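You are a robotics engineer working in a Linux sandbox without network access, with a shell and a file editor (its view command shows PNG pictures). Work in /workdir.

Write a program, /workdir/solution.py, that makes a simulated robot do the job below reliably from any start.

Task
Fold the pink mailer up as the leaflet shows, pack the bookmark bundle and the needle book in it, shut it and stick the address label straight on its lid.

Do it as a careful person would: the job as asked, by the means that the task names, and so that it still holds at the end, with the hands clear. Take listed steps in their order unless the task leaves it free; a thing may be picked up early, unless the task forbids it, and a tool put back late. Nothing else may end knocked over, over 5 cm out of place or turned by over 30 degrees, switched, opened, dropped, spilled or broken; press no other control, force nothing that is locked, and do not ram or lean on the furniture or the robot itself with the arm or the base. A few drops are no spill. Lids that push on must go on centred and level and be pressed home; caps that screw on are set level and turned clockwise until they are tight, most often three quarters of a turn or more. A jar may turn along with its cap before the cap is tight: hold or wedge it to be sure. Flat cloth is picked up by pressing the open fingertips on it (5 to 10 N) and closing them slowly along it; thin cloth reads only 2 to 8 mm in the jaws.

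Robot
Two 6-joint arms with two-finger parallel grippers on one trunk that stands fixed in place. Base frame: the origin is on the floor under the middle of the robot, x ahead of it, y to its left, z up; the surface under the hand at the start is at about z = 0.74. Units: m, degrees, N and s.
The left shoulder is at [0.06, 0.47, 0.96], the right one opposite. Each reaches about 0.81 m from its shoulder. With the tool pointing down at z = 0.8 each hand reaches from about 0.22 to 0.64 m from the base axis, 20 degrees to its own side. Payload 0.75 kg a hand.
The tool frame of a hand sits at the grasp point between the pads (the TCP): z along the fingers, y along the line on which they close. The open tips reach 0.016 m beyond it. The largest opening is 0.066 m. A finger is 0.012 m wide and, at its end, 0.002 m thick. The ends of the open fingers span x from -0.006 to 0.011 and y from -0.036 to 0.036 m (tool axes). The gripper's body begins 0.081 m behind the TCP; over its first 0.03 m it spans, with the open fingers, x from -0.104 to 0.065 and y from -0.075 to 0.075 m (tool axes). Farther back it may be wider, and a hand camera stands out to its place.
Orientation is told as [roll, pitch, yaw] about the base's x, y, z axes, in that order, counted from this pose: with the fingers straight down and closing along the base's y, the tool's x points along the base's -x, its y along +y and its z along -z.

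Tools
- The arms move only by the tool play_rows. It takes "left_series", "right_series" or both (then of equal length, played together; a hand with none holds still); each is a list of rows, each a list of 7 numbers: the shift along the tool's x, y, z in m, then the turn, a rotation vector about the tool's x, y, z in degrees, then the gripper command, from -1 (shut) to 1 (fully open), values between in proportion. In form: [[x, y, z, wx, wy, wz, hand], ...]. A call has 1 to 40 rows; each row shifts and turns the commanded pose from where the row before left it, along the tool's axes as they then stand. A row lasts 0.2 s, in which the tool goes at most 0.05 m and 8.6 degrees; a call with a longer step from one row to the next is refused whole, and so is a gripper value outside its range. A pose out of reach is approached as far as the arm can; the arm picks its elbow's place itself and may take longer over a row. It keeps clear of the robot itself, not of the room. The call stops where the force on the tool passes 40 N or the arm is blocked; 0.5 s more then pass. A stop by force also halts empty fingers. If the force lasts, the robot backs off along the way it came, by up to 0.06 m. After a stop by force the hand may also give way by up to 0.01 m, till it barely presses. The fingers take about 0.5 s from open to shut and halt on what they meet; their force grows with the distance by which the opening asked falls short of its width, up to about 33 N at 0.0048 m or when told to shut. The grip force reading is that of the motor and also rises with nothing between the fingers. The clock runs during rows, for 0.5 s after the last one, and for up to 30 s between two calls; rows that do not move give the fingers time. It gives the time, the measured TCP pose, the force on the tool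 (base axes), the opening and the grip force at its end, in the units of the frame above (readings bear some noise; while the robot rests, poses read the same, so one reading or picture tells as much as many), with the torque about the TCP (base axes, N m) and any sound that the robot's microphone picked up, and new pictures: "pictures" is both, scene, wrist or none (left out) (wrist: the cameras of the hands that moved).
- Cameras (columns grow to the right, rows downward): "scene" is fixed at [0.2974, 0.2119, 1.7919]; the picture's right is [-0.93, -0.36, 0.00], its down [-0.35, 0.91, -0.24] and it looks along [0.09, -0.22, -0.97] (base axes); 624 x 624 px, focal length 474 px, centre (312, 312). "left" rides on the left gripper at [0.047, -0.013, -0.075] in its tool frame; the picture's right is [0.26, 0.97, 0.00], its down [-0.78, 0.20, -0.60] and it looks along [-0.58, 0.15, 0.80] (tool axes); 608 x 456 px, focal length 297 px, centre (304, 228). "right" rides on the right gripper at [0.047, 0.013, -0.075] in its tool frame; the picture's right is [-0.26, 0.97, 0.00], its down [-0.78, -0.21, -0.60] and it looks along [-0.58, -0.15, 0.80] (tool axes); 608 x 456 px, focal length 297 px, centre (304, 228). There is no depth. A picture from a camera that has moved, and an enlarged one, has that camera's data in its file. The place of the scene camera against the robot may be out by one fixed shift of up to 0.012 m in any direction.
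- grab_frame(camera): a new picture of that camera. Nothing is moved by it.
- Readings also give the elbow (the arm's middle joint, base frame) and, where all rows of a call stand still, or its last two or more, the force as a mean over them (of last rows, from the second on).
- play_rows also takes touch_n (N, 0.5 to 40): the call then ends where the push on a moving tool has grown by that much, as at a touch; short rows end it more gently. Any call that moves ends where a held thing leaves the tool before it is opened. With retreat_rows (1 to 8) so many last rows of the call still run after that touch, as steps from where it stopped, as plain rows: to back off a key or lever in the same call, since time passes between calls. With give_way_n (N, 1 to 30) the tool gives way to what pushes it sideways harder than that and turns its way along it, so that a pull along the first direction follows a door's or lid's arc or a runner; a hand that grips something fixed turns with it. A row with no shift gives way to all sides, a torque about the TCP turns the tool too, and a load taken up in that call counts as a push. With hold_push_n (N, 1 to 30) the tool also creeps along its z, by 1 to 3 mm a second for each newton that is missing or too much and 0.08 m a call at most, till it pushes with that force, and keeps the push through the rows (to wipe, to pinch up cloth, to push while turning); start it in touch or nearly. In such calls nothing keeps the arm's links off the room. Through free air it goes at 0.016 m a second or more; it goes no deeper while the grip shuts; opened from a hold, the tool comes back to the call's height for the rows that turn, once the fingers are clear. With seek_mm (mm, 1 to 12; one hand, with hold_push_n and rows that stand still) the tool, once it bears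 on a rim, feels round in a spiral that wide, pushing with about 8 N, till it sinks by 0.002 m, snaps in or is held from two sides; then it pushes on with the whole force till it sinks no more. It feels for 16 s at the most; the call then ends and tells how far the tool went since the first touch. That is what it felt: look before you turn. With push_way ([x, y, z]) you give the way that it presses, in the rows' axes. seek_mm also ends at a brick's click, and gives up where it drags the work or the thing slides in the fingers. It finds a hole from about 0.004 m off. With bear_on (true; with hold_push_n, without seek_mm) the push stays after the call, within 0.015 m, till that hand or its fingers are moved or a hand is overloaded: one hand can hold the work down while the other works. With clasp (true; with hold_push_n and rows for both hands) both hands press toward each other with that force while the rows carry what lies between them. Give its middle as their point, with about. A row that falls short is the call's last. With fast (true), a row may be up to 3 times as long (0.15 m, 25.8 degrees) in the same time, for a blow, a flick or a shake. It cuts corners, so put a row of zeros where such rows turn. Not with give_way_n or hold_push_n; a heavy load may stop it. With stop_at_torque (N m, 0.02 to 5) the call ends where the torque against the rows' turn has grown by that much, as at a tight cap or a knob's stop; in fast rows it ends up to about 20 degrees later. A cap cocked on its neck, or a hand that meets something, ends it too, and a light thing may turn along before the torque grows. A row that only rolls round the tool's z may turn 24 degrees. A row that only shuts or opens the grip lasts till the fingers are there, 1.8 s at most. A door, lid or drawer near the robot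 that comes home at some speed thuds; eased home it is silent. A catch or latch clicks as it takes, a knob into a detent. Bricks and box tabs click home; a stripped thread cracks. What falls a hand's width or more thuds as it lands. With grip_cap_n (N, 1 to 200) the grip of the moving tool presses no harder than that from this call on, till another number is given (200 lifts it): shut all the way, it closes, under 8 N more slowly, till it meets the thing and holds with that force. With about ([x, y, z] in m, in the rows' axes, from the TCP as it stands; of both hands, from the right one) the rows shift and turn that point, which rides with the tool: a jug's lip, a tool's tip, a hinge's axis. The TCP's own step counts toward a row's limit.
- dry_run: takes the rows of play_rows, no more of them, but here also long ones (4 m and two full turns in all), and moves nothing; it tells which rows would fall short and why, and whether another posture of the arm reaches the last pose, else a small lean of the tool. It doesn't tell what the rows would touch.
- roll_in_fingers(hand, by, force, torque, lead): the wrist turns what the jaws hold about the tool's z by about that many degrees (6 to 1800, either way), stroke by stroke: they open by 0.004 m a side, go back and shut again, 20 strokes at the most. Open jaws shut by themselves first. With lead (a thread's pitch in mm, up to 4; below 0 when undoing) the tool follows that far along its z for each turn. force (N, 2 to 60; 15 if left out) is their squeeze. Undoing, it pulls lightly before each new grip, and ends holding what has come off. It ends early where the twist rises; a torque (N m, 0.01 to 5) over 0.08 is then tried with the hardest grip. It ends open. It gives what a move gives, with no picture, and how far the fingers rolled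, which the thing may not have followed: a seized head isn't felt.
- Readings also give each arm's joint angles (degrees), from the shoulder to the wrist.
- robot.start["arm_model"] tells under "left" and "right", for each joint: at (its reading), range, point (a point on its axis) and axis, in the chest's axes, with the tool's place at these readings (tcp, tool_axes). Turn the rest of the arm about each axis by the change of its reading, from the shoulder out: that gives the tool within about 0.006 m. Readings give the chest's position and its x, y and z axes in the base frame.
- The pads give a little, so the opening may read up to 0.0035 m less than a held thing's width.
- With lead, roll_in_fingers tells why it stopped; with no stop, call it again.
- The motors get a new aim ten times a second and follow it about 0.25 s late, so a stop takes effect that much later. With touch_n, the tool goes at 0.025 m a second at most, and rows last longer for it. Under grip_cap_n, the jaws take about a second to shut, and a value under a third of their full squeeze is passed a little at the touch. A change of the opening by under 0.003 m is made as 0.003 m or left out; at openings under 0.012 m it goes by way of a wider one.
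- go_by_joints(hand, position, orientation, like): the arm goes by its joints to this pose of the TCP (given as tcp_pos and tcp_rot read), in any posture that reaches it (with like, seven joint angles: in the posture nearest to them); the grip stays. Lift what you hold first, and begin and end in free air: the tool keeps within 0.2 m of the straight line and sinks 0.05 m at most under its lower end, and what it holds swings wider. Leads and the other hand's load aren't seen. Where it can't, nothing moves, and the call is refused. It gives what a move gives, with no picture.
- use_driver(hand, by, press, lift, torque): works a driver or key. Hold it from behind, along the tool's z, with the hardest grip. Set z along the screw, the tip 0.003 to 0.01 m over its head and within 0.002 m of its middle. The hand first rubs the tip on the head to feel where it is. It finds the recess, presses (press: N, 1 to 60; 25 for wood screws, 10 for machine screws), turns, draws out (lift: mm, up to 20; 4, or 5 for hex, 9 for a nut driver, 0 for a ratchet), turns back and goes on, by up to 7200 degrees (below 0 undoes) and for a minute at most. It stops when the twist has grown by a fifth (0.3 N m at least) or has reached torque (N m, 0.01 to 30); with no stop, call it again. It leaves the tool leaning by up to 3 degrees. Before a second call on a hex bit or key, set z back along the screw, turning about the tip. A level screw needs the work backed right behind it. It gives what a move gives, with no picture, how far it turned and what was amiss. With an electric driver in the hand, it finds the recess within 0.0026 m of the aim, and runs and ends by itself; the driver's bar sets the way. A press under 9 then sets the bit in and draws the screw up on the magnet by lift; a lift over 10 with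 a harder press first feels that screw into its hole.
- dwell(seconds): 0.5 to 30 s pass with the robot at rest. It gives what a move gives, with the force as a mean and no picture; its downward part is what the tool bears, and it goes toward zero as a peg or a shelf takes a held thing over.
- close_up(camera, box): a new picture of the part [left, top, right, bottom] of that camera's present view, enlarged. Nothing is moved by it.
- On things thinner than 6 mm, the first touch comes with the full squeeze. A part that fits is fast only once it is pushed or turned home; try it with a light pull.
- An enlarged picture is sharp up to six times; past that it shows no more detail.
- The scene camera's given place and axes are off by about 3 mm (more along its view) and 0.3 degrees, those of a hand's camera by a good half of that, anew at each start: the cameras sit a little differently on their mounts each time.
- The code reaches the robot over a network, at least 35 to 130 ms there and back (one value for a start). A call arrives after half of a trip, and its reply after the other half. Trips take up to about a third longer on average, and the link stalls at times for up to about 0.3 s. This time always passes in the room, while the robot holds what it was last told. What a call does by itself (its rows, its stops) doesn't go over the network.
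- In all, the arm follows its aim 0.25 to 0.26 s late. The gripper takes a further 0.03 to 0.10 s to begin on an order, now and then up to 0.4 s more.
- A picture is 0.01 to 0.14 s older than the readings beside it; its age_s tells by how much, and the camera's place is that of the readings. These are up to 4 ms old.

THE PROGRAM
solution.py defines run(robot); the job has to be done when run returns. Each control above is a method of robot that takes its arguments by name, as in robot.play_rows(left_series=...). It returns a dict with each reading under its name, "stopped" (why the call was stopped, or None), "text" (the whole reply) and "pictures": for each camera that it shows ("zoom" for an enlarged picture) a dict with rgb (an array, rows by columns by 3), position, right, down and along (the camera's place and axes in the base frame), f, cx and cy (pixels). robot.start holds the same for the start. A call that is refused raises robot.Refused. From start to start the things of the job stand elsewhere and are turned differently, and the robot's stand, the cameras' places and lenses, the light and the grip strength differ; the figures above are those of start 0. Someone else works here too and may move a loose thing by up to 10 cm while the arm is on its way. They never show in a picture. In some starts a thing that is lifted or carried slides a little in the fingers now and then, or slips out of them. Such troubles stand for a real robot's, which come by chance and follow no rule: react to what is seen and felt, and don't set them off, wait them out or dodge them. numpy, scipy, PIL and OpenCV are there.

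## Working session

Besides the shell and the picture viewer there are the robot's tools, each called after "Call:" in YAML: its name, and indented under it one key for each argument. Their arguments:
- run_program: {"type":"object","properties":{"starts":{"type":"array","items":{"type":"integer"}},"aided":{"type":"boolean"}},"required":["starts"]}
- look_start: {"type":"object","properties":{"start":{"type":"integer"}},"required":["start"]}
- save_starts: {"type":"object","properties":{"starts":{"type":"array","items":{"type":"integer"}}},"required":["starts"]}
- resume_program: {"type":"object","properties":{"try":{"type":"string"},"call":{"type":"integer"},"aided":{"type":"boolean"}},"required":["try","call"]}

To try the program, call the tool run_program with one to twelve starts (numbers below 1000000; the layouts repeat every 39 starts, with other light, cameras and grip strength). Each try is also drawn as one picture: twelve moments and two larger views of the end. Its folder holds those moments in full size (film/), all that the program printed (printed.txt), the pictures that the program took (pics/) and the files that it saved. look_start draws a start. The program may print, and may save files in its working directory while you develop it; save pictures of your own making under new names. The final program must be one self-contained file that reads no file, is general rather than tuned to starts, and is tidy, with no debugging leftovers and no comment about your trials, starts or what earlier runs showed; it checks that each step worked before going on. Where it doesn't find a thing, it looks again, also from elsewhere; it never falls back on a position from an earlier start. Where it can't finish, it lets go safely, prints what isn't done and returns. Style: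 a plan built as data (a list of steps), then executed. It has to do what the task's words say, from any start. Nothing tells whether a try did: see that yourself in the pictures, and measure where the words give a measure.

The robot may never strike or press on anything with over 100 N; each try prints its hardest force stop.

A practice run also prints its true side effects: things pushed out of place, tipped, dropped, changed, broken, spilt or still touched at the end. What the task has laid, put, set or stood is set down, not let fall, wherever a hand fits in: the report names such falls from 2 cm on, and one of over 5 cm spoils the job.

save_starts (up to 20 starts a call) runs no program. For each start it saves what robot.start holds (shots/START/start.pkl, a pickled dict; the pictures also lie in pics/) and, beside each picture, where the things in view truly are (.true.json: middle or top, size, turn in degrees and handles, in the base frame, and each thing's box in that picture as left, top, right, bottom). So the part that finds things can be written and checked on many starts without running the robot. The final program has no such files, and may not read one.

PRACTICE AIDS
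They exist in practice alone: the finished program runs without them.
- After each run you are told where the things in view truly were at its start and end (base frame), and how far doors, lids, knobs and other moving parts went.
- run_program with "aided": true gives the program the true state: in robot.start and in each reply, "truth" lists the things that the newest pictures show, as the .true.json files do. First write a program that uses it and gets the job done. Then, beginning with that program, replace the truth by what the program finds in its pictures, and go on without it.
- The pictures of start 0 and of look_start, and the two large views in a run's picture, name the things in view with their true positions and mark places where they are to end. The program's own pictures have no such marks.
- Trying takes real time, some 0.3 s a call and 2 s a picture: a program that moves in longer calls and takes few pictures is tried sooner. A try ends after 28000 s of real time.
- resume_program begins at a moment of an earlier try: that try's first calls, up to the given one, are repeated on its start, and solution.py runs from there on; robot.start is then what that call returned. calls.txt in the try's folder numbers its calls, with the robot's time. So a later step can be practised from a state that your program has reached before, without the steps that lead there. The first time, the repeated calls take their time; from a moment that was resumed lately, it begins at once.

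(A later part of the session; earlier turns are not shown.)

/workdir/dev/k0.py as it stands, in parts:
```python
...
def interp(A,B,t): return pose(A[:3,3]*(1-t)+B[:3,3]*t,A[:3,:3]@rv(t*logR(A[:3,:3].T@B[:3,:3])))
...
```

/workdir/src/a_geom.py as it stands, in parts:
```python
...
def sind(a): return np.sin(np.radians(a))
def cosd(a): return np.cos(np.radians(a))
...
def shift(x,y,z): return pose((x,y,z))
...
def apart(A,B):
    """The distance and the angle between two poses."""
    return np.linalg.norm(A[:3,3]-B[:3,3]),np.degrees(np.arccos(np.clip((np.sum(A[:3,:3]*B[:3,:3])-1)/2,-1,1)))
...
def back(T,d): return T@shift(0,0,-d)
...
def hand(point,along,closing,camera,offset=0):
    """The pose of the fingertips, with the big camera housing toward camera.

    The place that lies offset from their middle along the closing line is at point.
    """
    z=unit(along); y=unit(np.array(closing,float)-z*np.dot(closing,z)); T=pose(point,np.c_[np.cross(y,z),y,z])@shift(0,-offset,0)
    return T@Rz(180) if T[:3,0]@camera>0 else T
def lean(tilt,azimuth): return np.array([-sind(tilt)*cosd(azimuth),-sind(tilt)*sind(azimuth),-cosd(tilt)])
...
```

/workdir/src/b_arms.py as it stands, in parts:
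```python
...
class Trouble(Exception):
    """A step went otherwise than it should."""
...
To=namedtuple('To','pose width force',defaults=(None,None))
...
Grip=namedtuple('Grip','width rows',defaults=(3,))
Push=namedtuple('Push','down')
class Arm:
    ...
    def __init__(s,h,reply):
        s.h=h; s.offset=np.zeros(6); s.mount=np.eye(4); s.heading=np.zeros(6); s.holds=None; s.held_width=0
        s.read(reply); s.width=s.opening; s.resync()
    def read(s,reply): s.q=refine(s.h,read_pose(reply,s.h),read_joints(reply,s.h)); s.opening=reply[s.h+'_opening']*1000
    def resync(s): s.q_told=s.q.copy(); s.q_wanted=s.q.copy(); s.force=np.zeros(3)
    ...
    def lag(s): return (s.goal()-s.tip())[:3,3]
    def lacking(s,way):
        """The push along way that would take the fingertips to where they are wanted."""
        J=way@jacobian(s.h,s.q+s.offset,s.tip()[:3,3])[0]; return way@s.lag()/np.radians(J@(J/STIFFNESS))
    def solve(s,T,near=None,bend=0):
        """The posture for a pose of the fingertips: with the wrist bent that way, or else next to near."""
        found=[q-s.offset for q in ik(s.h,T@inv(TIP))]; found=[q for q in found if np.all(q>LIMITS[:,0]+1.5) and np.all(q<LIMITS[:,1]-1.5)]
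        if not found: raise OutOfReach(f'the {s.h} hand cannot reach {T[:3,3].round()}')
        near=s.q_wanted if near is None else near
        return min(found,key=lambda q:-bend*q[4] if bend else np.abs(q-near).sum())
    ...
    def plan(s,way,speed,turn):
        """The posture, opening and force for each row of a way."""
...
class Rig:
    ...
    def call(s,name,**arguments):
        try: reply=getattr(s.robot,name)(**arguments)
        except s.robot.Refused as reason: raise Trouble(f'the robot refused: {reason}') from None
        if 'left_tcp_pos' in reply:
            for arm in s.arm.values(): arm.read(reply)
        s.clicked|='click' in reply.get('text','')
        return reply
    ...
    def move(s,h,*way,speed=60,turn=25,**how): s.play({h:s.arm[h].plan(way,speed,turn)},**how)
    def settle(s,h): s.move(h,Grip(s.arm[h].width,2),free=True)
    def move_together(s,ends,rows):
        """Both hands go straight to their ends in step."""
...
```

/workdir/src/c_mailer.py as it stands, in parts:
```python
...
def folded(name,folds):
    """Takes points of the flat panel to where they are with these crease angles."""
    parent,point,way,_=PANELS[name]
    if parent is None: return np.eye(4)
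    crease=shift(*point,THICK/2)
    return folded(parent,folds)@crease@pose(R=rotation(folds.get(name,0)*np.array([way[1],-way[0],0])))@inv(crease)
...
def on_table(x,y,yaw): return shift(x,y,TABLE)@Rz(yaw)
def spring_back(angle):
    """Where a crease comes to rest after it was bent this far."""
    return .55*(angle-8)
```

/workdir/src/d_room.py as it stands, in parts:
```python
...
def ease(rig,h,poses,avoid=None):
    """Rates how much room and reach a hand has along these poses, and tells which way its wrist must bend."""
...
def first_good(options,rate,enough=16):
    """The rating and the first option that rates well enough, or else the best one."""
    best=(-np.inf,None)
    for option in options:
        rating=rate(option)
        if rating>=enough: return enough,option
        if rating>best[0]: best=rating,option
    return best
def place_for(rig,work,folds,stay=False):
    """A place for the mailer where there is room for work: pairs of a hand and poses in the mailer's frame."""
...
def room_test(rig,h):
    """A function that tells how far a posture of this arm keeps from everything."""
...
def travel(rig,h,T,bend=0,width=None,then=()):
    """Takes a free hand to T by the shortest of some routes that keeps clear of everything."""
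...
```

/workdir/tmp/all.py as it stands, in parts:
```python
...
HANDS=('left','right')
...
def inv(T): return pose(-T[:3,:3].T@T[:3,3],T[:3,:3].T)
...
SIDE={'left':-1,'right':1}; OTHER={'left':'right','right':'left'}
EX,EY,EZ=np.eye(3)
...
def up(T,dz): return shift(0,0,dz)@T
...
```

```bash
cd /workdir/src; cat > f_hold.py <<'E'
## Holding and moving the mailer
# Hand poses are written for the right hand in the mailer's frame; sg = -1 mirrors them for the left one.
def posed(frame,sg,point,along,closing,camera,offset=0):
    mirror=np.array([sg,1,1]); return frame@hand(mirror*point,mirror*along,mirror*closing,mirror*camera,offset)
def stand(M,sg,point,tilt,azimuth,roll):
    """Shut fingers on a point, leaning toward azimuth (0: their own side, 90: the lid)."""
    along=lean(tilt,azimuth); top=-lean(90-tilt,azimuth+180)
    camera=cosd(roll)*top+sind(roll)*np.array([-sind(azimuth),cosd(azimuth),0]); T=posed(M,sg,np.array(point,float),along,np.cross(along,camera),camera)
    return up(T,np.abs(T[2,:2])@[5.8,2.2])
def wall_grip(M,sg,wall):
    """Fingers astride the front wall, or the side wall that is nearest, from above."""
    if wall=='front': return posed(M,sg,np.array([48,-51.5,26]),lean(20,0),EY,-EX)
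    return posed(M,sg,np.array([87.4,-6,20]),lean(25,-90),EX,-EY)
def approach(rig,h,poses,width,*angles,then=()):
    """Takes a hand to the first of the poses that it is to go through, and looks at the mailer once more."""
    let_go(rig,h); start=poses[0].pose if isinstance(poses[0],To) else poses[0]
    travel(rig,h,start,ease(rig,h,poses)[1],width,then); rig.settle(h); look(rig,*angles)
def pinch(rig,h,thickness,what,slack=2.5,**how):
    """Shuts the fingers and checks that they hold something this thick."""
    arm=rig.arm[h]; arm.held_width=thickness; rig.move(h,Grip(0,5),**how)
    dev('pinch',what,round(arm.opening,1))
    if abs(arm.opening-thickness)>slack: raise Trouble(f'the fingers missed the {what}')
def unpinch(rig,h,width,*then,**how):
    rig.arm[h].held_width=0; rig.move(h,Push(0),Grip(width),*then,grip_cap_n=200,**how)
def hold_floor(rig,h,spot,force=25,onward=()):
    """One hand pins the mailer's base to the table."""
    arm=rig.arm[h]
    if arm.holds==spot: return
    T=stand(rig.mailer,SIDE[h],*spot); approach(rig,h,[up(T,40),T,*onward],0,then=[up(T,12)])
    T=stand(rig.mailer,SIDE[h],*spot); rig.move(h,up(T,6),T,Push(force),speed=20); arm.holds=spot; look(rig)
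def hold_wall(rig,h,wall):
    """One hand takes the mailer by a wall."""
    arm=rig.arm[h]
    if arm.holds==wall: return
    T=wall_grip(rig.mailer,SIDE[h],wall); approach(rig,h,[back(T,62),T],30)
    T=wall_grip(rig.mailer,SIDE[h],wall); rig.move(h,back(T,45),T); arm.holds=wall
    pinch(rig,h,THICK if wall=='front' else 9.6,wall+' wall')
def let_go(rig,h):
    arm=rig.arm[h]; holds,arm.holds=arm.holds,None
    if holds in('front','side'): unpinch(rig,h,28,back(arm.goal(),62))
    elif holds: rig.move(h,Push(0),back(arm.goal(),25),speed=100)
def park(rig,h):
    let_go(rig,h); T=stand(on_table(300,0,-90),SIDE[h],(400,0,170),5,30,90)
    if apart(T,rig.arm[h].goal())[0]>5: travel(rig,h,T,1)
def make_room(rig,work,h,wall):
    """Drags the mailer by a wall, if need be, to where there is room for the work."""
    look(rig)
    for _ in range(2):
        goal=place_for(rig,[*work,(h,[wall_grip(np.eye(4),SIDE[h],wall)])],rig.folds,stay=True)
        if goal is rig.mailer: return
        park(rig,OTHER[h]); hold_wall(rig,h,wall)
        T=goal@inv(rig.mailer)@rig.arm[h].goal(); rig.mailer=goal; rig.move(h,Push(1),T,Push(22 if wall=='side' else 1),turn=15); look(rig,slack=3)
SIDE_SPOT=((55,-4,3),32,-5,-140)
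def steady(rig,h,*works):
    """Makes room for these runs of poses of one hand, and has the other one hold the mailer."""
    holder=OTHER[h]; work=[(h,poses) for poses in works]
    if rig.folds[LETTER[holder]+'outer']>80:
        make_room(rig,work,holder,'side')
        if rig.arm[holder].holds!='side': park(rig,h); hold_wall(rig,holder,'side')
        if rig.arm[holder].force[2]>-20: rig.move(holder,Push(22)); look(rig)
    elif rig.arm[holder].holds!=SIDE_SPOT:
        make_room(rig,[*work,(holder,[stand(np.eye(4),SIDE[holder],*SIDE_SPOT)])],h,'front'); park(rig,h); hold_floor(rig,holder,SIDE_SPOT)
def withdraw(rig):
    """After a mishap, takes the hands out of the mailer: first the working one, then the one that holds it."""
    for h in sorted(HANDS,key=lambda h:rig.arm[h].holds is not None):
        arm=rig.arm[h]
        try:
            if arm.holds: let_go(rig,h)
            elif not arm.carries and room_test(rig,h)(arm.q,arm.opening)<15:
                arm.resync(); unpinch(rig,h,max(arm.opening,min(arm.opening+25,40)),back(arm.goal(),60))
        except Trouble as trouble: print(f'While drawing back: {trouble}.')
E
cat > g_fold.py <<'E'
## Folding
Edge=namedtuple('Edge','point outward span camera grip angle')
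WING_EDGE=Edge((129.1,168),EX,56,EY,6,24)
EAR_EDGE=Edge((134.6,-77),EX,53,EY,6,28)
SIDE_EDGE=Edge((213.3,-22),EX,58,-EY,11,29)
def pry_pose(M,sg,edge,angle,width,side=0):
    """The inner fingertip stands beside a crease; the hand is turned about it by angle and leans sideways by side."""
    out=edge.outward; along=(sind(angle)*out-cosd(angle)*EZ)*cosd(side)+sind(side)*edge.camera
    T=posed(M,sg,np.array([*edge.point,2.6])-edge.span*out,along,cosd(angle)*out+sind(angle)*EZ,edge.camera,-width/2)
    return T@shift(-5.8*np.sign(side),0,0)
def pry_poses(M,sg,edge,side=0):
    down=pry_pose(M,sg,edge,-2,edge.span+8,side); return [up(down,40),down,pry_pose(M,sg,edge,edge.angle,edge.span,side)]
def pry(rig,h,name,edge,side=0):
    """Starts a flat flap: one fingertip stands beside its crease, the other takes its cut edge and lifts it."""
    arm=rig.arm[h]; width=min(66,edge.span+9)
    def place(angle,width): return pry_pose(rig.mailer,SIDE[h],edge,angle,width,side)
    approach(rig,h,pry_poses(rig.mailer,SIDE[h],edge,side),width,then=[up(place(-2,width),14)])
    rig.move(h,up(place(-2,width),6),place(-2,width),Push(2*edge.grip+4),speed=20); dev('lag',arm.lag().round(1))
    rig.move(h,To(place(-2,edge.span+1),0)); pinch(rig,h,edge.span,'edge of the '+name,7,wait=3,grip_cap_n=edge.grip)
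    span=arm.opening; arm.q_wanted=arm.solve(place(-2,span)); rig.folds[name]=edge.angle
    rig.move(h,place(edge.angle,span),turn=15,wait=2); lifted=arm.opening>span-8; dev('pried',round(arm.opening,1),angles=name)
    arm.held_width=0; rig.folds[name]=spring_back(edge.angle)*lifted; rig.move(h,Grip(66),Push(0),up(place(edge.angle,span),40),grip_cap_n=200)
    if not lifted: raise Trouble(f'the {name} slipped off the finger')
Key=namedtuple('Key','angle x radius depth slope swing width')
def wall_pose(M,sg,wall,key):
    """The pad behind a long wall: its tip at x, radius from the crease and depth into the card."""
    out=EY if wall=='back' else -EY; along=-cosd(key.slope)*(cosd(key.swing)*EX+sind(key.swing)*out)-sind(key.slope)*EZ
    return posed(M@folded(wall,{wall:key.angle}),sg,key.x*EX+(51.5+key.radius)*out+key.depth*EZ,along,EZ,out-.3*EX,-key.width/2)
def wall_keys(*rows): return [Key(*row) for row in rows]
def key_at(keys,angle): return Key(angle,*[np.interp(angle,[key.angle for key in keys],column) for column in list(zip(*keys))[1:]])
UNDER_WING=wall_keys((0,135,116,2,42,-12,66),(0,118,116,2,42,-12,66))
LIFT_BACK=wall_keys((2,68,110,3,36,-10,66),(15,68,100,-3,26,-4,66),(30,72,82,0,12,8,66),(45,72,66,0,4,20,50),(60,72,53,0,0,28,20))
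PINCH_BACK=Key(60,72,53,0,0,28,THICK)
UNDER_EAR=wall_keys((0,150,26,5,42,-15,66),(1,124,26,4,42,-15,66),(0,105,42,5,44,-15,66))
OVERFOLD={'back':wall_keys((45,72,53,0,4,22,40),(61,72,50,0,0,25,20),(80,72,50,0,0,25,20),(101,72,50,0,-8,25,24),(119,72,50,0,-16,25,28),(130,72,50,0,-24,20,28),(141,72,50,0,-34,15,28),(150,72,50,0,-44,10,28),(157,72,50,0,-49,5,28),(158,72,50,0,-49,5,28)),
 'front':wall_keys((45,58,52,0,10,22,50),(63,52,52,0,1,30,28),(77,48,52,0,-4,30,28),(91,48,52,0,-8,30,28),(105,48,52,0,-15,30,29),(118,48,52,0,-21,30,30),(131,48,52,0,-27,30,31),(141,48,52,0,-33,30,31),(150,48,52,0,-41,30,31),(154,48,52,0,-44,30,31),(154.1,48,52,0,-44,30,31))}
LIFT_SPOTS=[((10,-5,3),35,-30,0),((10,-5,3),45,-20,0),((15,0,3),25,15,-30),((0,12,3),15,-15,30),((0,24,3),25,-30,30),((0,24,3),15,-60,0)]
EAR_SPOT=((30,0,3),20,-25,-120)
OVERFOLD_SPOT={'back':((0,-18,3),38,-75,-90),'front':((72,21,3),45,0,100)}
def crease_moment(wall,angle):
    """What it takes to bend a long wall this far for the first time, in N mm."""
    return 14*min(angle,.45*angle+4.4)+np.interp(angle,[122,138,158],[0,200,500] if wall=='back' else [0,0,300])
def push_wall(rig,h,wall,keys,rest=None,inward=0,across=0):
    """Pushes a long wall through these keys with the force that its crease needs, adding to it where the hand lags."""
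    arm=rig.arm[h]; extra=0
    for key in keys:
        R=(rig.mailer@folded(wall,{wall:key.angle}))[:3,:3]; rig.folds[wall]=key.angle
        need=(crease_moment(wall,key.angle) if rest is None else 14*(key.angle-rest))/key.radius
        force=R@[-SIDE[h]*across*need*sind(key.angle)**2,-inward if wall=='back' else inward,need+extra+1e-3]
        rig.move(h,To(wall_pose(rig.mailer,SIDE[h],wall,key),key.width,force),speed=40,turn=15); extra=np.clip(extra+.8*arm.lacking(R[:,2]),-3,7)
        dev('push',key.angle,round(extra,1),force=h)
def reach_behind(rig,h,wall,keys):
    """Brings a finger behind a wall that stands partly raised; returns the keys that are still to go."""
    key=key_at(keys,rig.folds[wall]-2); ear=min(0,47*sind(rig.folds[LETTER[h]+wall+' ear']))
    way=[key._replace(x=150,depth=ear-8,width=50),key._replace(x=115,depth=ear-8,width=50),key._replace(depth=-5,width=50)]; later=[k for k in keys if k.angle>key.angle+4]
    approach(rig,h,[wall_pose(rig.mailer,SIDE[h],wall,k) for k in way+later],50)
    rig.move(h,*[wall_pose(rig.mailer,SIDE[h],wall,k) for k in way])
    return later
def overfold(rig,h,wall,keys):
    """Bends a long wall far past upright and keeps it there a while, so that it springs back to upright."""
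    push_wall(rig,h,wall,keys,inward=3.5,across=.6*(wall=='front')); dev('overfolded',angles=wall); rig.call('dwell',seconds=30)
    push_wall(rig,h,wall,[key_at(OVERFOLD[wall],125)._replace(width=34),key_at(OVERFOLD[wall],91)._replace(width=38)],rest=88)
    T=wall_pose(rig.mailer,SIDE[h],wall,key_at(OVERFOLD[wall],86)._replace(depth=-22,width=44)); rig.move(h,To(T,44,(0,0,0)),back(T,100))
    rig.folds.update({wall:85,'L '+wall+' ear':-22,'R '+wall+' ear':-22})
    if wall=='back': rig.folds['lid']=-30
def ear_pinch(M,sg,wall_angle,ear_angle,swing,width=THICK):
    """The pads lie on the faces of a front ear, close to its crease."""
    ear='LR'[sg>0]+' front ear'; frame=M@folded(ear,{'front':wall_angle,ear:ear_angle})
    return posed(frame,sg,np.array([102,-93.5,0]),-cosd(swing)*EX+sind(swing)*EY,EZ,-EY,-width/2)
LIFT_FRONT=[(0,47,-15),(10,46,-12),(25,42,-3),(45,30,12),(70,18,24),(92,12,28)]
def wall_work(h):
    """What has to fit in while the two long walls are folded, the back one by this hand."""
    M=np.eye(4); sg=SIDE[h]
    work=[(h,[wall_pose(M,sg,'back',key) for key in[PINCH_BACK,*OVERFOLD['back'][2:-1:2]]]),(OTHER[h],[stand(M,-sg,*OVERFOLD_SPOT['back'])]),('left',pry_poses(M,-1,EAR_EDGE))]
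    work+=[('left',[wall_pose(M,-1,'front',UNDER_EAR[0])]+[ear_pinch(M,-1,*key) for key in LIFT_FRONT]),('left',[wall_pose(M,-1,'front',key) for key in OVERFOLD['front'][:-1:3]])]
    return work+[('right',[stand(M,1,*spot)]) for spot in(EAR_SPOT,OVERFOLD_SPOT['front'])]
def plan_back(rig,h):
    """How well this hand can raise the back wall: a rating, the hand, its lean in prying, the holder's spot and the goal."""
    M=rig.mailer; sg=SIDE[h]; goal=place_for(rig,wall_work(h),{'back':60})
    prying,side=first_good((0,15,25,35),lambda side:ease(rig,h,pry_poses(M,sg,WING_EDGE,side))[0])
    lifting=ease(rig,h,[wall_pose(M,sg,'back',key) for key in UNDER_WING+LIFT_BACK]+[wall_pose(goal,sg,'back',key) for key in OVERFOLD['back'][1::3]])[0]
    holding,spot=first_good(LIFT_SPOTS,lambda spot:ease(rig,OTHER[h],[up(stand(M,-sg,*spot),70),stand(M,-sg,*spot),stand(goal,-sg,*OVERFOLD_SPOT['back'])])[0])
    dev('plan',h,round(prying),round(lifting),round(holding),side,spot)
    return min(prying,lifting,holding)-side/20+2*(h=='left'),h,side,spot,goal
def raise_back(rig):
    """Starts the back wall by way of a lid wing, and slides the blank by that wall to where there is room to work."""
    _,h,side,spot,goal=max((plan_back(rig,h) for h in HANDS),key=lambda plan:plan[0]); holder=OTHER[h]; sg=SIDE[h]; arm=rig.arm[h]; wing=LETTER[h]+'wing'
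    held_at=stand(goal,-sg,*OVERFOLD_SPOT['back']); park(rig,holder)
    if rig.folds['back']<8:
        pry(rig,h,wing,WING_EDGE,side); keys=UNDER_WING+LIFT_BACK
        poses=[wall_pose(rig.mailer,sg,'back',key) for key in keys]+[wall_pose(goal,sg,'back',key) for key in OVERFOLD['back'][1::3]]
        travel(rig,h,up(poses[0],60),ease(rig,h,poses)[1]); hold_floor(rig,holder,spot,18,[held_at])
        rig.move(h,up(wall_pose(rig.mailer,sg,'back',keys[0]),6),free=True); rig.settle(h)
    else:
        hold_floor(rig,holder,spot,18,[held_at]); keys=reach_behind(rig,h,'back',LIFT_BACK)
    push_wall(rig,h,'back',keys); rig.folds[wing]=10; look(rig,'back','lid')
    if rig.folds['back']<40: raise Trouble('the back wall did not come up')
    rig.move(h,To(wall_pose(rig.mailer,sg,'back',PINCH_BACK),4),speed=10); pinch(rig,h,THICK,'back wall')
    slide=goal@inv(rig.mailer); rig.mailer=goal; rig.move(holder,Push(12))
    rig.move_together({h:To(slide@arm.goal(),None,slide[:3,:3]@arm.force),holder:To(held_at,None,(0,0,-12))},30)
    rig.move(holder,Push(27)); rig.arm[holder].holds=OVERFOLD_SPOT['back']; arm.held_width=0; rig.move(h,Grip(20)); look(rig,'back','lid',slack=3)
    return h
def fold_back(rig):
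    look(rig,'back','lid')
    if rig.folds['back']<42: h=raise_back(rig); keys=OVERFOLD['back'][1:]
    else:
        h='left'; make_room(rig,wall_work(h),h,'back'); park(rig,h); hold_floor(rig,'right',OVERFOLD_SPOT['back'],27); keys=reach_behind(rig,h,'back',OVERFOLD['back'])
    overfold(rig,h,'back',keys)
def raise_front(rig):
    """Starts the front wall by its left ear."""
    h='left'; ear='L front ear'; arm=rig.arm[h]; park(rig,'right')
    if rig.folds['front']<7: pry(rig,h,ear,EAR_EDGE)
    keys=[key._replace(angle=max(key.angle,rig.folds['front']-3)) for key in UNDER_EAR]; lift=[key for key in LIFT_FRONT if key[0]>keys[0].angle+3]; start=(keys[0].angle,*LIFT_FRONT[0][1:])
    poses=[wall_pose(rig.mailer,-1,'front',key) for key in keys]+[ear_pinch(rig.mailer,-1,*key) for key in lift]
    travel(rig,h,shift(0,30,60)@poses[0],ease(rig,h,poses)[1],66); hold_floor(rig,'right',EAR_SPOT)
    rig.move(h,up(wall_pose(rig.mailer,-1,'front',keys[0]),4),free=True); rig.settle(h)
    rig.folds[ear]=47; rig.move(h,*[wall_pose(rig.mailer,-1,'front',key) for key in keys],ear_pinch(rig.mailer,-1,*start,66),To(ear_pinch(rig.mailer,-1,*start,4),4),speed=40); pinch(rig,h,THICK,'front ear')
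    for key in lift:
        rig.folds.update({'front':key[0],ear:key[1]}); normal=(rig.mailer@folded('front',rig.folds))[:3,2]
        rig.move(h,To(ear_pinch(rig.mailer,-1,*key),None,normal*crease_moment('front',key[0])/42),speed=40,turn=15); dev('lift',key[0],round(arm.opening,1),angles='front',force=h)
    rig.folds.update({'front':45,ear:20}); T=ear_pinch(rig.mailer,-1,45,22,16); rig.move(h,To(T,None,(0,0,0))); unpinch(rig,h,26,back(T,55)); look(rig,'front',slack=2)
def fold_front(rig):
    look(rig,'front')
    if rig.folds['front']<33: raise_front(rig)
    if rig.folds['front']<33: raise Trouble('the front wall did not come up')
    hold_floor(rig,'right',OVERFOLD_SPOT['front'],26); overfold(rig,'left','front',reach_behind(rig,'left','front',OVERFOLD['front']))
def wall_stands(rig,wall):
    look(rig,wall,'lid',slack=3); return rig.folds[wall]>=79
# The fingers pass astride a long wall: x of the tips, how far the inner pad is before the card, the opening.
EAR_WAY=[(155,-32,14),(116,-32,14),(120,6,26),(110,26,34),(92,32,38),(76,31,37),(72,34,30),(65,28,24),(61,17,13)]
EAR_WAY_OUT=[(72,40,36),(80,46,43),(92,50,50),(110,46,50),(140,40,50)]
def ear_way(M,sg,wall,angle,keys): return [To(wall_pose(M,sg,wall,Key(angle,x,28,gap-width,0,32,width)),width) for x,gap,width in keys]
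def fold_ear(rig,h,wall):
    """Sweeps an ear in with the inner finger and squeezes it toward its wall, so that it springs back to square."""
    ear=LETTER[h]+wall+' ear'; steady(rig,h,*side_work(h,'ears'))
    def way(keys): return ear_way(rig.mailer,SIDE[h],wall,rig.folds[wall],keys)
    approach(rig,h,way(EAR_WAY),14,wall)
    for keys,angle,speed in((EAR_WAY[:6],100,50),(EAR_WAY[6:8],135,30),(EAR_WAY[8:],160,15)): rig.folds[ear]=angle; rig.move(h,*way(keys),speed=speed)
    rig.call('dwell',seconds=6); dev('squeezed',round(rig.arm[h].opening,1),angles=ear,force=h); rig.folds[ear]=94; rig.move(h,*way(EAR_WAY_OUT),speed=40)
def ear_is_in(rig,h,wall):
    ear=LETTER[h]+wall+' ear'; look(rig,ear); return rig.folds[ear]>80
def side_pose(M,sg,x,z,slope,camera,offset):
    """The fingers point in across a side of the blank and down by slope; the tip of one pad is at x, z."""
    return posed(M,sg,np.array([x,-3*(camera[1]<0),z]),-cosd(slope)*EX-sind(slope)*EZ,sind(slope)*EX-cosd(slope)*EZ,camera,offset)
def hook_way(M,sg,keys): return [side_pose(M,sg,x,z,slope,EY,33) for x,z,slope in keys]
def roll_way(M,sg,keys): return [To(side_pose(M,sg,x,z,slope,-EY,-width/2),width) for x,z,slope,width in keys]
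HOOK=[(223,34,57),(223,4,57),(204,4,55),(189,14,46),(177,38,35),(151,69,28),(122,87,28),(92,92,28)]
UNHOOK=[(130,83,28),(165,60,30),(215,62,34)]
ROLL_UP=[(205,68,84,66),(170,76,80,66),(135,90,74,66),(100,88,72,66),(80,84,72,66)]
ROLL_IN=[(67,72,72,62),(61,56,72,52),(53,44,76,54),(62,39,84,42),(70,36,94,33),(73,34,101,29)]
ROLL_SHUT=[(76,35,100,24),(80,36,94,16),(83,36,89,10),(83,39,86,10)]
ROLL_DOWN=[(83,28,91,10),(83,20,92,10),(83,13,92,10)]
def side_work(h,stage):
    """The runs of poses for a stage of the work on one side; the left side is done in one place."""
    M=np.eye(4); sg=SIDE[h]
    stages={'ears':[[to.pose for to in ear_way(M,sg,wall,87,EAR_WAY[::2])] for wall in('front','back')],'pry':[pry_poses(M,sg,SIDE_EDGE)],
            'hook':[hook_way(M,sg,HOOK[1::2]+UNHOOK[-1:])],'roll':[[to.pose for to in roll_way(M,sg,ROLL_UP[::2]+ROLL_IN[2::3]+ROLL_DOWN[-1:])]]}
    return stages[stage] if h=='right' else sum(stages.values(),[])
def raise_side(rig,h):
    """Gets a finger under a side of the blank and breaks the crease of its outer wall."""
    side=LETTER[h]; sg=SIDE[h]
    steady(rig,h,*side_work(h,'pry')); pry(rig,h,side+'inner',SIDE_EDGE); steady(rig,h,*side_work(h,'hook'))
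    way=hook_way(rig.mailer,sg,HOOK); approach(rig,h,way,66,then=[up(way[1],10)])
    way=hook_way(rig.mailer,sg,HOOK); rig.folds.update({side+'outer':84,side+'top':6,side+'inner':16}); rig.move(h,up(way[1],3),*way[1:],speed=50); dev('hooked',angles=side+'outer',force=h)
    rig.folds.update({side+'outer':44,side+'top':4,side+'inner':14}); rig.move(h,*hook_way(rig.mailer,sg,UNHOOK),speed=80)
def side_is_raised(rig,h):
    side=LETTER[h]; look(rig,side+'outer',side+'inner'); return rig.folds[side+'outer']>30
def roll_side(rig,h):
    """Rolls a side over the ears, squeezes the double wall shut and slides down it till the tab clicks into its slot."""
    side=LETTER[h]; arm=rig.arm[h]; steady(rig,h,*side_work(h,'roll'))
    def way(keys): return roll_way(rig.mailer,SIDE[h],keys)
    approach(rig,h,way(ROLL_UP+ROLL_IN+ROLL_DOWN),66); rig.clicked=False
    rig.folds.update({side+'outer':90,side+'top':10,side+'inner':23}); rig.move(h,*way(ROLL_UP),speed=50)
    rig.folds.update({side+'top':90,side+'inner':45,side+'front ear':90,side+'back ear':90})
    for to in way(ROLL_IN): rig.move(h,to,speed=30,turn=20); dev('roll',angles=(side+'outer',side+'top',side+'inner'),force=h)
    rig.folds[side+'inner']=90; arm.held_width=9.6
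    for to in way(ROLL_SHUT):
        rig.move(h,To(to.pose,0),Grip(0),speed=10,turn=10,grip_cap_n=24); dev('shut',round(arm.opening,1),angles=(side+'outer',side+'top',side+'inner'),force=h)
        if arm.opening<10.5: break
    for to in way(ROLL_DOWN):
        if rig.clicked or arm.opening>12: break
        rig.move(h,to.pose,speed=15); dev('down',round(arm.opening,1),rig.clicked,angles=(side+'outer',side+'top',side+'inner'),force=h)
    above,over,on_top=way([(84,75,90,10),(85.5,69,90,0),(85.5,62,90,0)]); unpinch(rig,h,24,above.pose)
    if not rig.clicked: rig.folds.update({side+'outer':52,side+'top':55,side+'inner':55}); raise Trouble('the tab did not click into its slot')
    rig.move(h,over,Grip(0,2)); rig.move(h,on_top,Push(30),Grip(0,2),Push(0),up(over.pose,10),speed=15)
def side_is_locked(rig,h):
    outer=LETTER[h]+'outer'; look(rig,outer); return rig.folds[outer]>80
def turn_flap(rig,h,name,grip,angle,rest,seconds):
    """Pinches a flap of the lid and turns it by angle; grip gives the hand's pose for each angle of the flap."""
    start=rig.folds[name]; turns=np.linspace(start,angle,5)[1:]
    approach(rig,h,[back(grip(start),55),*map(grip,[start,*turns])],50,'lid',name); start=rig.folds[name]
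    rig.move(h,back(grip(start),45),grip(start)); pinch(rig,h,THICK,name)
    for rig.folds[name] in turns: rig.move(h,grip(rig.folds[name]),turn=20)
    rig.call('dwell',seconds=seconds); dev('turned',angles=name); rig.folds[name]=rest
    rig.move(h,grip((angle+rest)/2),grip(rest+2)); unpinch(rig,h,30,back(grip(rest+2),58))
def tuck_pose(M,folds,angle): return posed(M@folded('tuck',dict(folds,tuck=angle)),1,np.array([52,233.9,THICK/2]),-cosd(25)*EX-sind(25)*EY,EZ,EY)
def fold_tuck(rig):
    look(rig,'lid','tuck'); poses=[tuck_pose(np.eye(4),rig.folds,angle) for angle in(0,60,120)]; steady(rig,'right',[back(poses[0],55),*poses])
    turn_flap(rig,'right','tuck',lambda angle:tuck_pose(rig.mailer,rig.folds,angle),120,66,10)
def tuck_is_bent(rig):
    look(rig,'lid','tuck'); return rig.folds['tuck']>55
def wing_pose(M,sg,folds,angle):
    wing='LR'[sg>0]+' wing'; return posed(M@folded(wing,{**folds,wing:angle}),sg,np.array([99.5,160,THICK/2]),-sind(55)*EX-cosd(55)*EY,EZ,EY)
def lid_way(M,sg,folds,keys):
    """Both pads lie along the lid: x of their tips, how far the front one is before the card, the opening, the push."""
    frame=M@folded('lid',folds)
    return [To(posed(frame,sg,np.array([x,160.5,gap-width]),-cosd(35)*EX-sind(35)*EY,EZ,EY-.3*EX,-width/2),width,-sg*push*M[:3,0]) for x,gap,width,push in keys]
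WING_WAY=[(140,28,40,0),(106,28,40,0),(94,36,48,3),(79,38,48,7),(65,35,41,8),(55,28,30,5),(48,18,17,0),(47,15,14,0)]
WING_WAY_OUT=[(56,36,40,0),(70,48,54,0),(84,54,62,0),(102,54,62,0),(140,46,62,0)]
def fold_wing(rig,h):
    """Turns a wing of the lid in, then squeezes it toward the lid, so that it springs back to a little past square."""
    wing=LETTER[h]+'wing'; sg=SIDE[h]; look(rig,'lid',wing); turns=[wing_pose(np.eye(4),sg,rig.folds,angle) for angle in(0,55,108)]
    steady(rig,h,[back(turns[0],55),*turns],[to.pose for to in lid_way(np.eye(4),sg,rig.folds,WING_WAY[::3])])
    if rig.folds[wing]<45: turn_flap(rig,h,wing,lambda angle:wing_pose(rig.mailer,sg,rig.folds,angle),108,55,3)
    approach(rig,h,lid_way(rig.mailer,sg,rig.folds,WING_WAY),40,'lid')
    for to,rig.folds[wing] in zip(lid_way(rig.mailer,sg,rig.folds,WING_WAY),(55,55,70,90,110,130,150,156)): rig.move(h,to,speed=30)
    rig.call('dwell',seconds=5); dev('squeezed',angles=wing); rig.folds[wing]=96; rig.move(h,*lid_way(rig.mailer,sg,rig.folds,WING_WAY_OUT),speed=40)
def wing_is_in(rig,h):
    wing=LETTER[h]+'wing'; look(rig,'lid',wing); return rig.folds[wing]>88
E
sed -i "s/s.holds=None; s.held_width=0/s.holds=None; s.carries=None; s.held_width=0/" b_arms.py
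python3 - <<'E'
p='/workdir/src/f_hold.py'; s=open(p).read()
s=s.replace('''    """Fingers astride the front wall, or the side wall that is nearest, from above."""
    if wall=='front': return posed(M,sg,np.array([48,-51.5,26]),lean(20,0),EY,-EX)
''','''    """Fingers astride the front wall, or the side wall that is nearest, from above."""
    if wall=='front': return posed(M,sg,np.array([48,-51.5,26]),lean(20,0),EY,-EX)
''')
open(p,'w').write(s)
p='/workdir/src/g_fold.py'; s=open(p).read()
s=s.replace("h='left'; make_room(rig,wall_work(h),h,'back'); park(rig,h);","h='left'; park(rig,h);")
open(p,'w').write(s)
E
```

```text
(no output)
```

```bash
cd /workdir; ls; ls src dev; wc -l src/*.py
```

```text
dev
fk.sh
last.sh
mk.sh
pics
runs
shots
solution.py
src
start0
tmp
dev:
d1.py
e1.py
e10.py
e11.py
e12.py
e13.py
e14.py
e15.py
e16.py
e17.py
e18.py
e19.py
e2.py
e20.py
e21.py
e22.py
e23.py
e24.py
e25.py
e26.py
e27.py
e28.py
e29.py
e3.py
e30.py
e31.py
e32.py
e33.py
e34.py
e35.py
e36.py
e4.py
e5.py
e6.py
e7.py
e8.py
e9.py
fake.py
geo.py
k0.py
k1.py
m0.py
m1.py
mont.py
s1.py
s2.py
s3.py
s4.py
t1.py
v0.py
v1.py

src:
a_geom.py
b_arms.py
c_mailer.py
d_room.py
f_hold.py
g_fold.py
   92 src/a_geom.py
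  117 src/b_arms.py
   38 src/c_mailer.py
   91 src/d_room.py
   71 src/f_hold.py
  219 src/g_fold.py
  628 total
```

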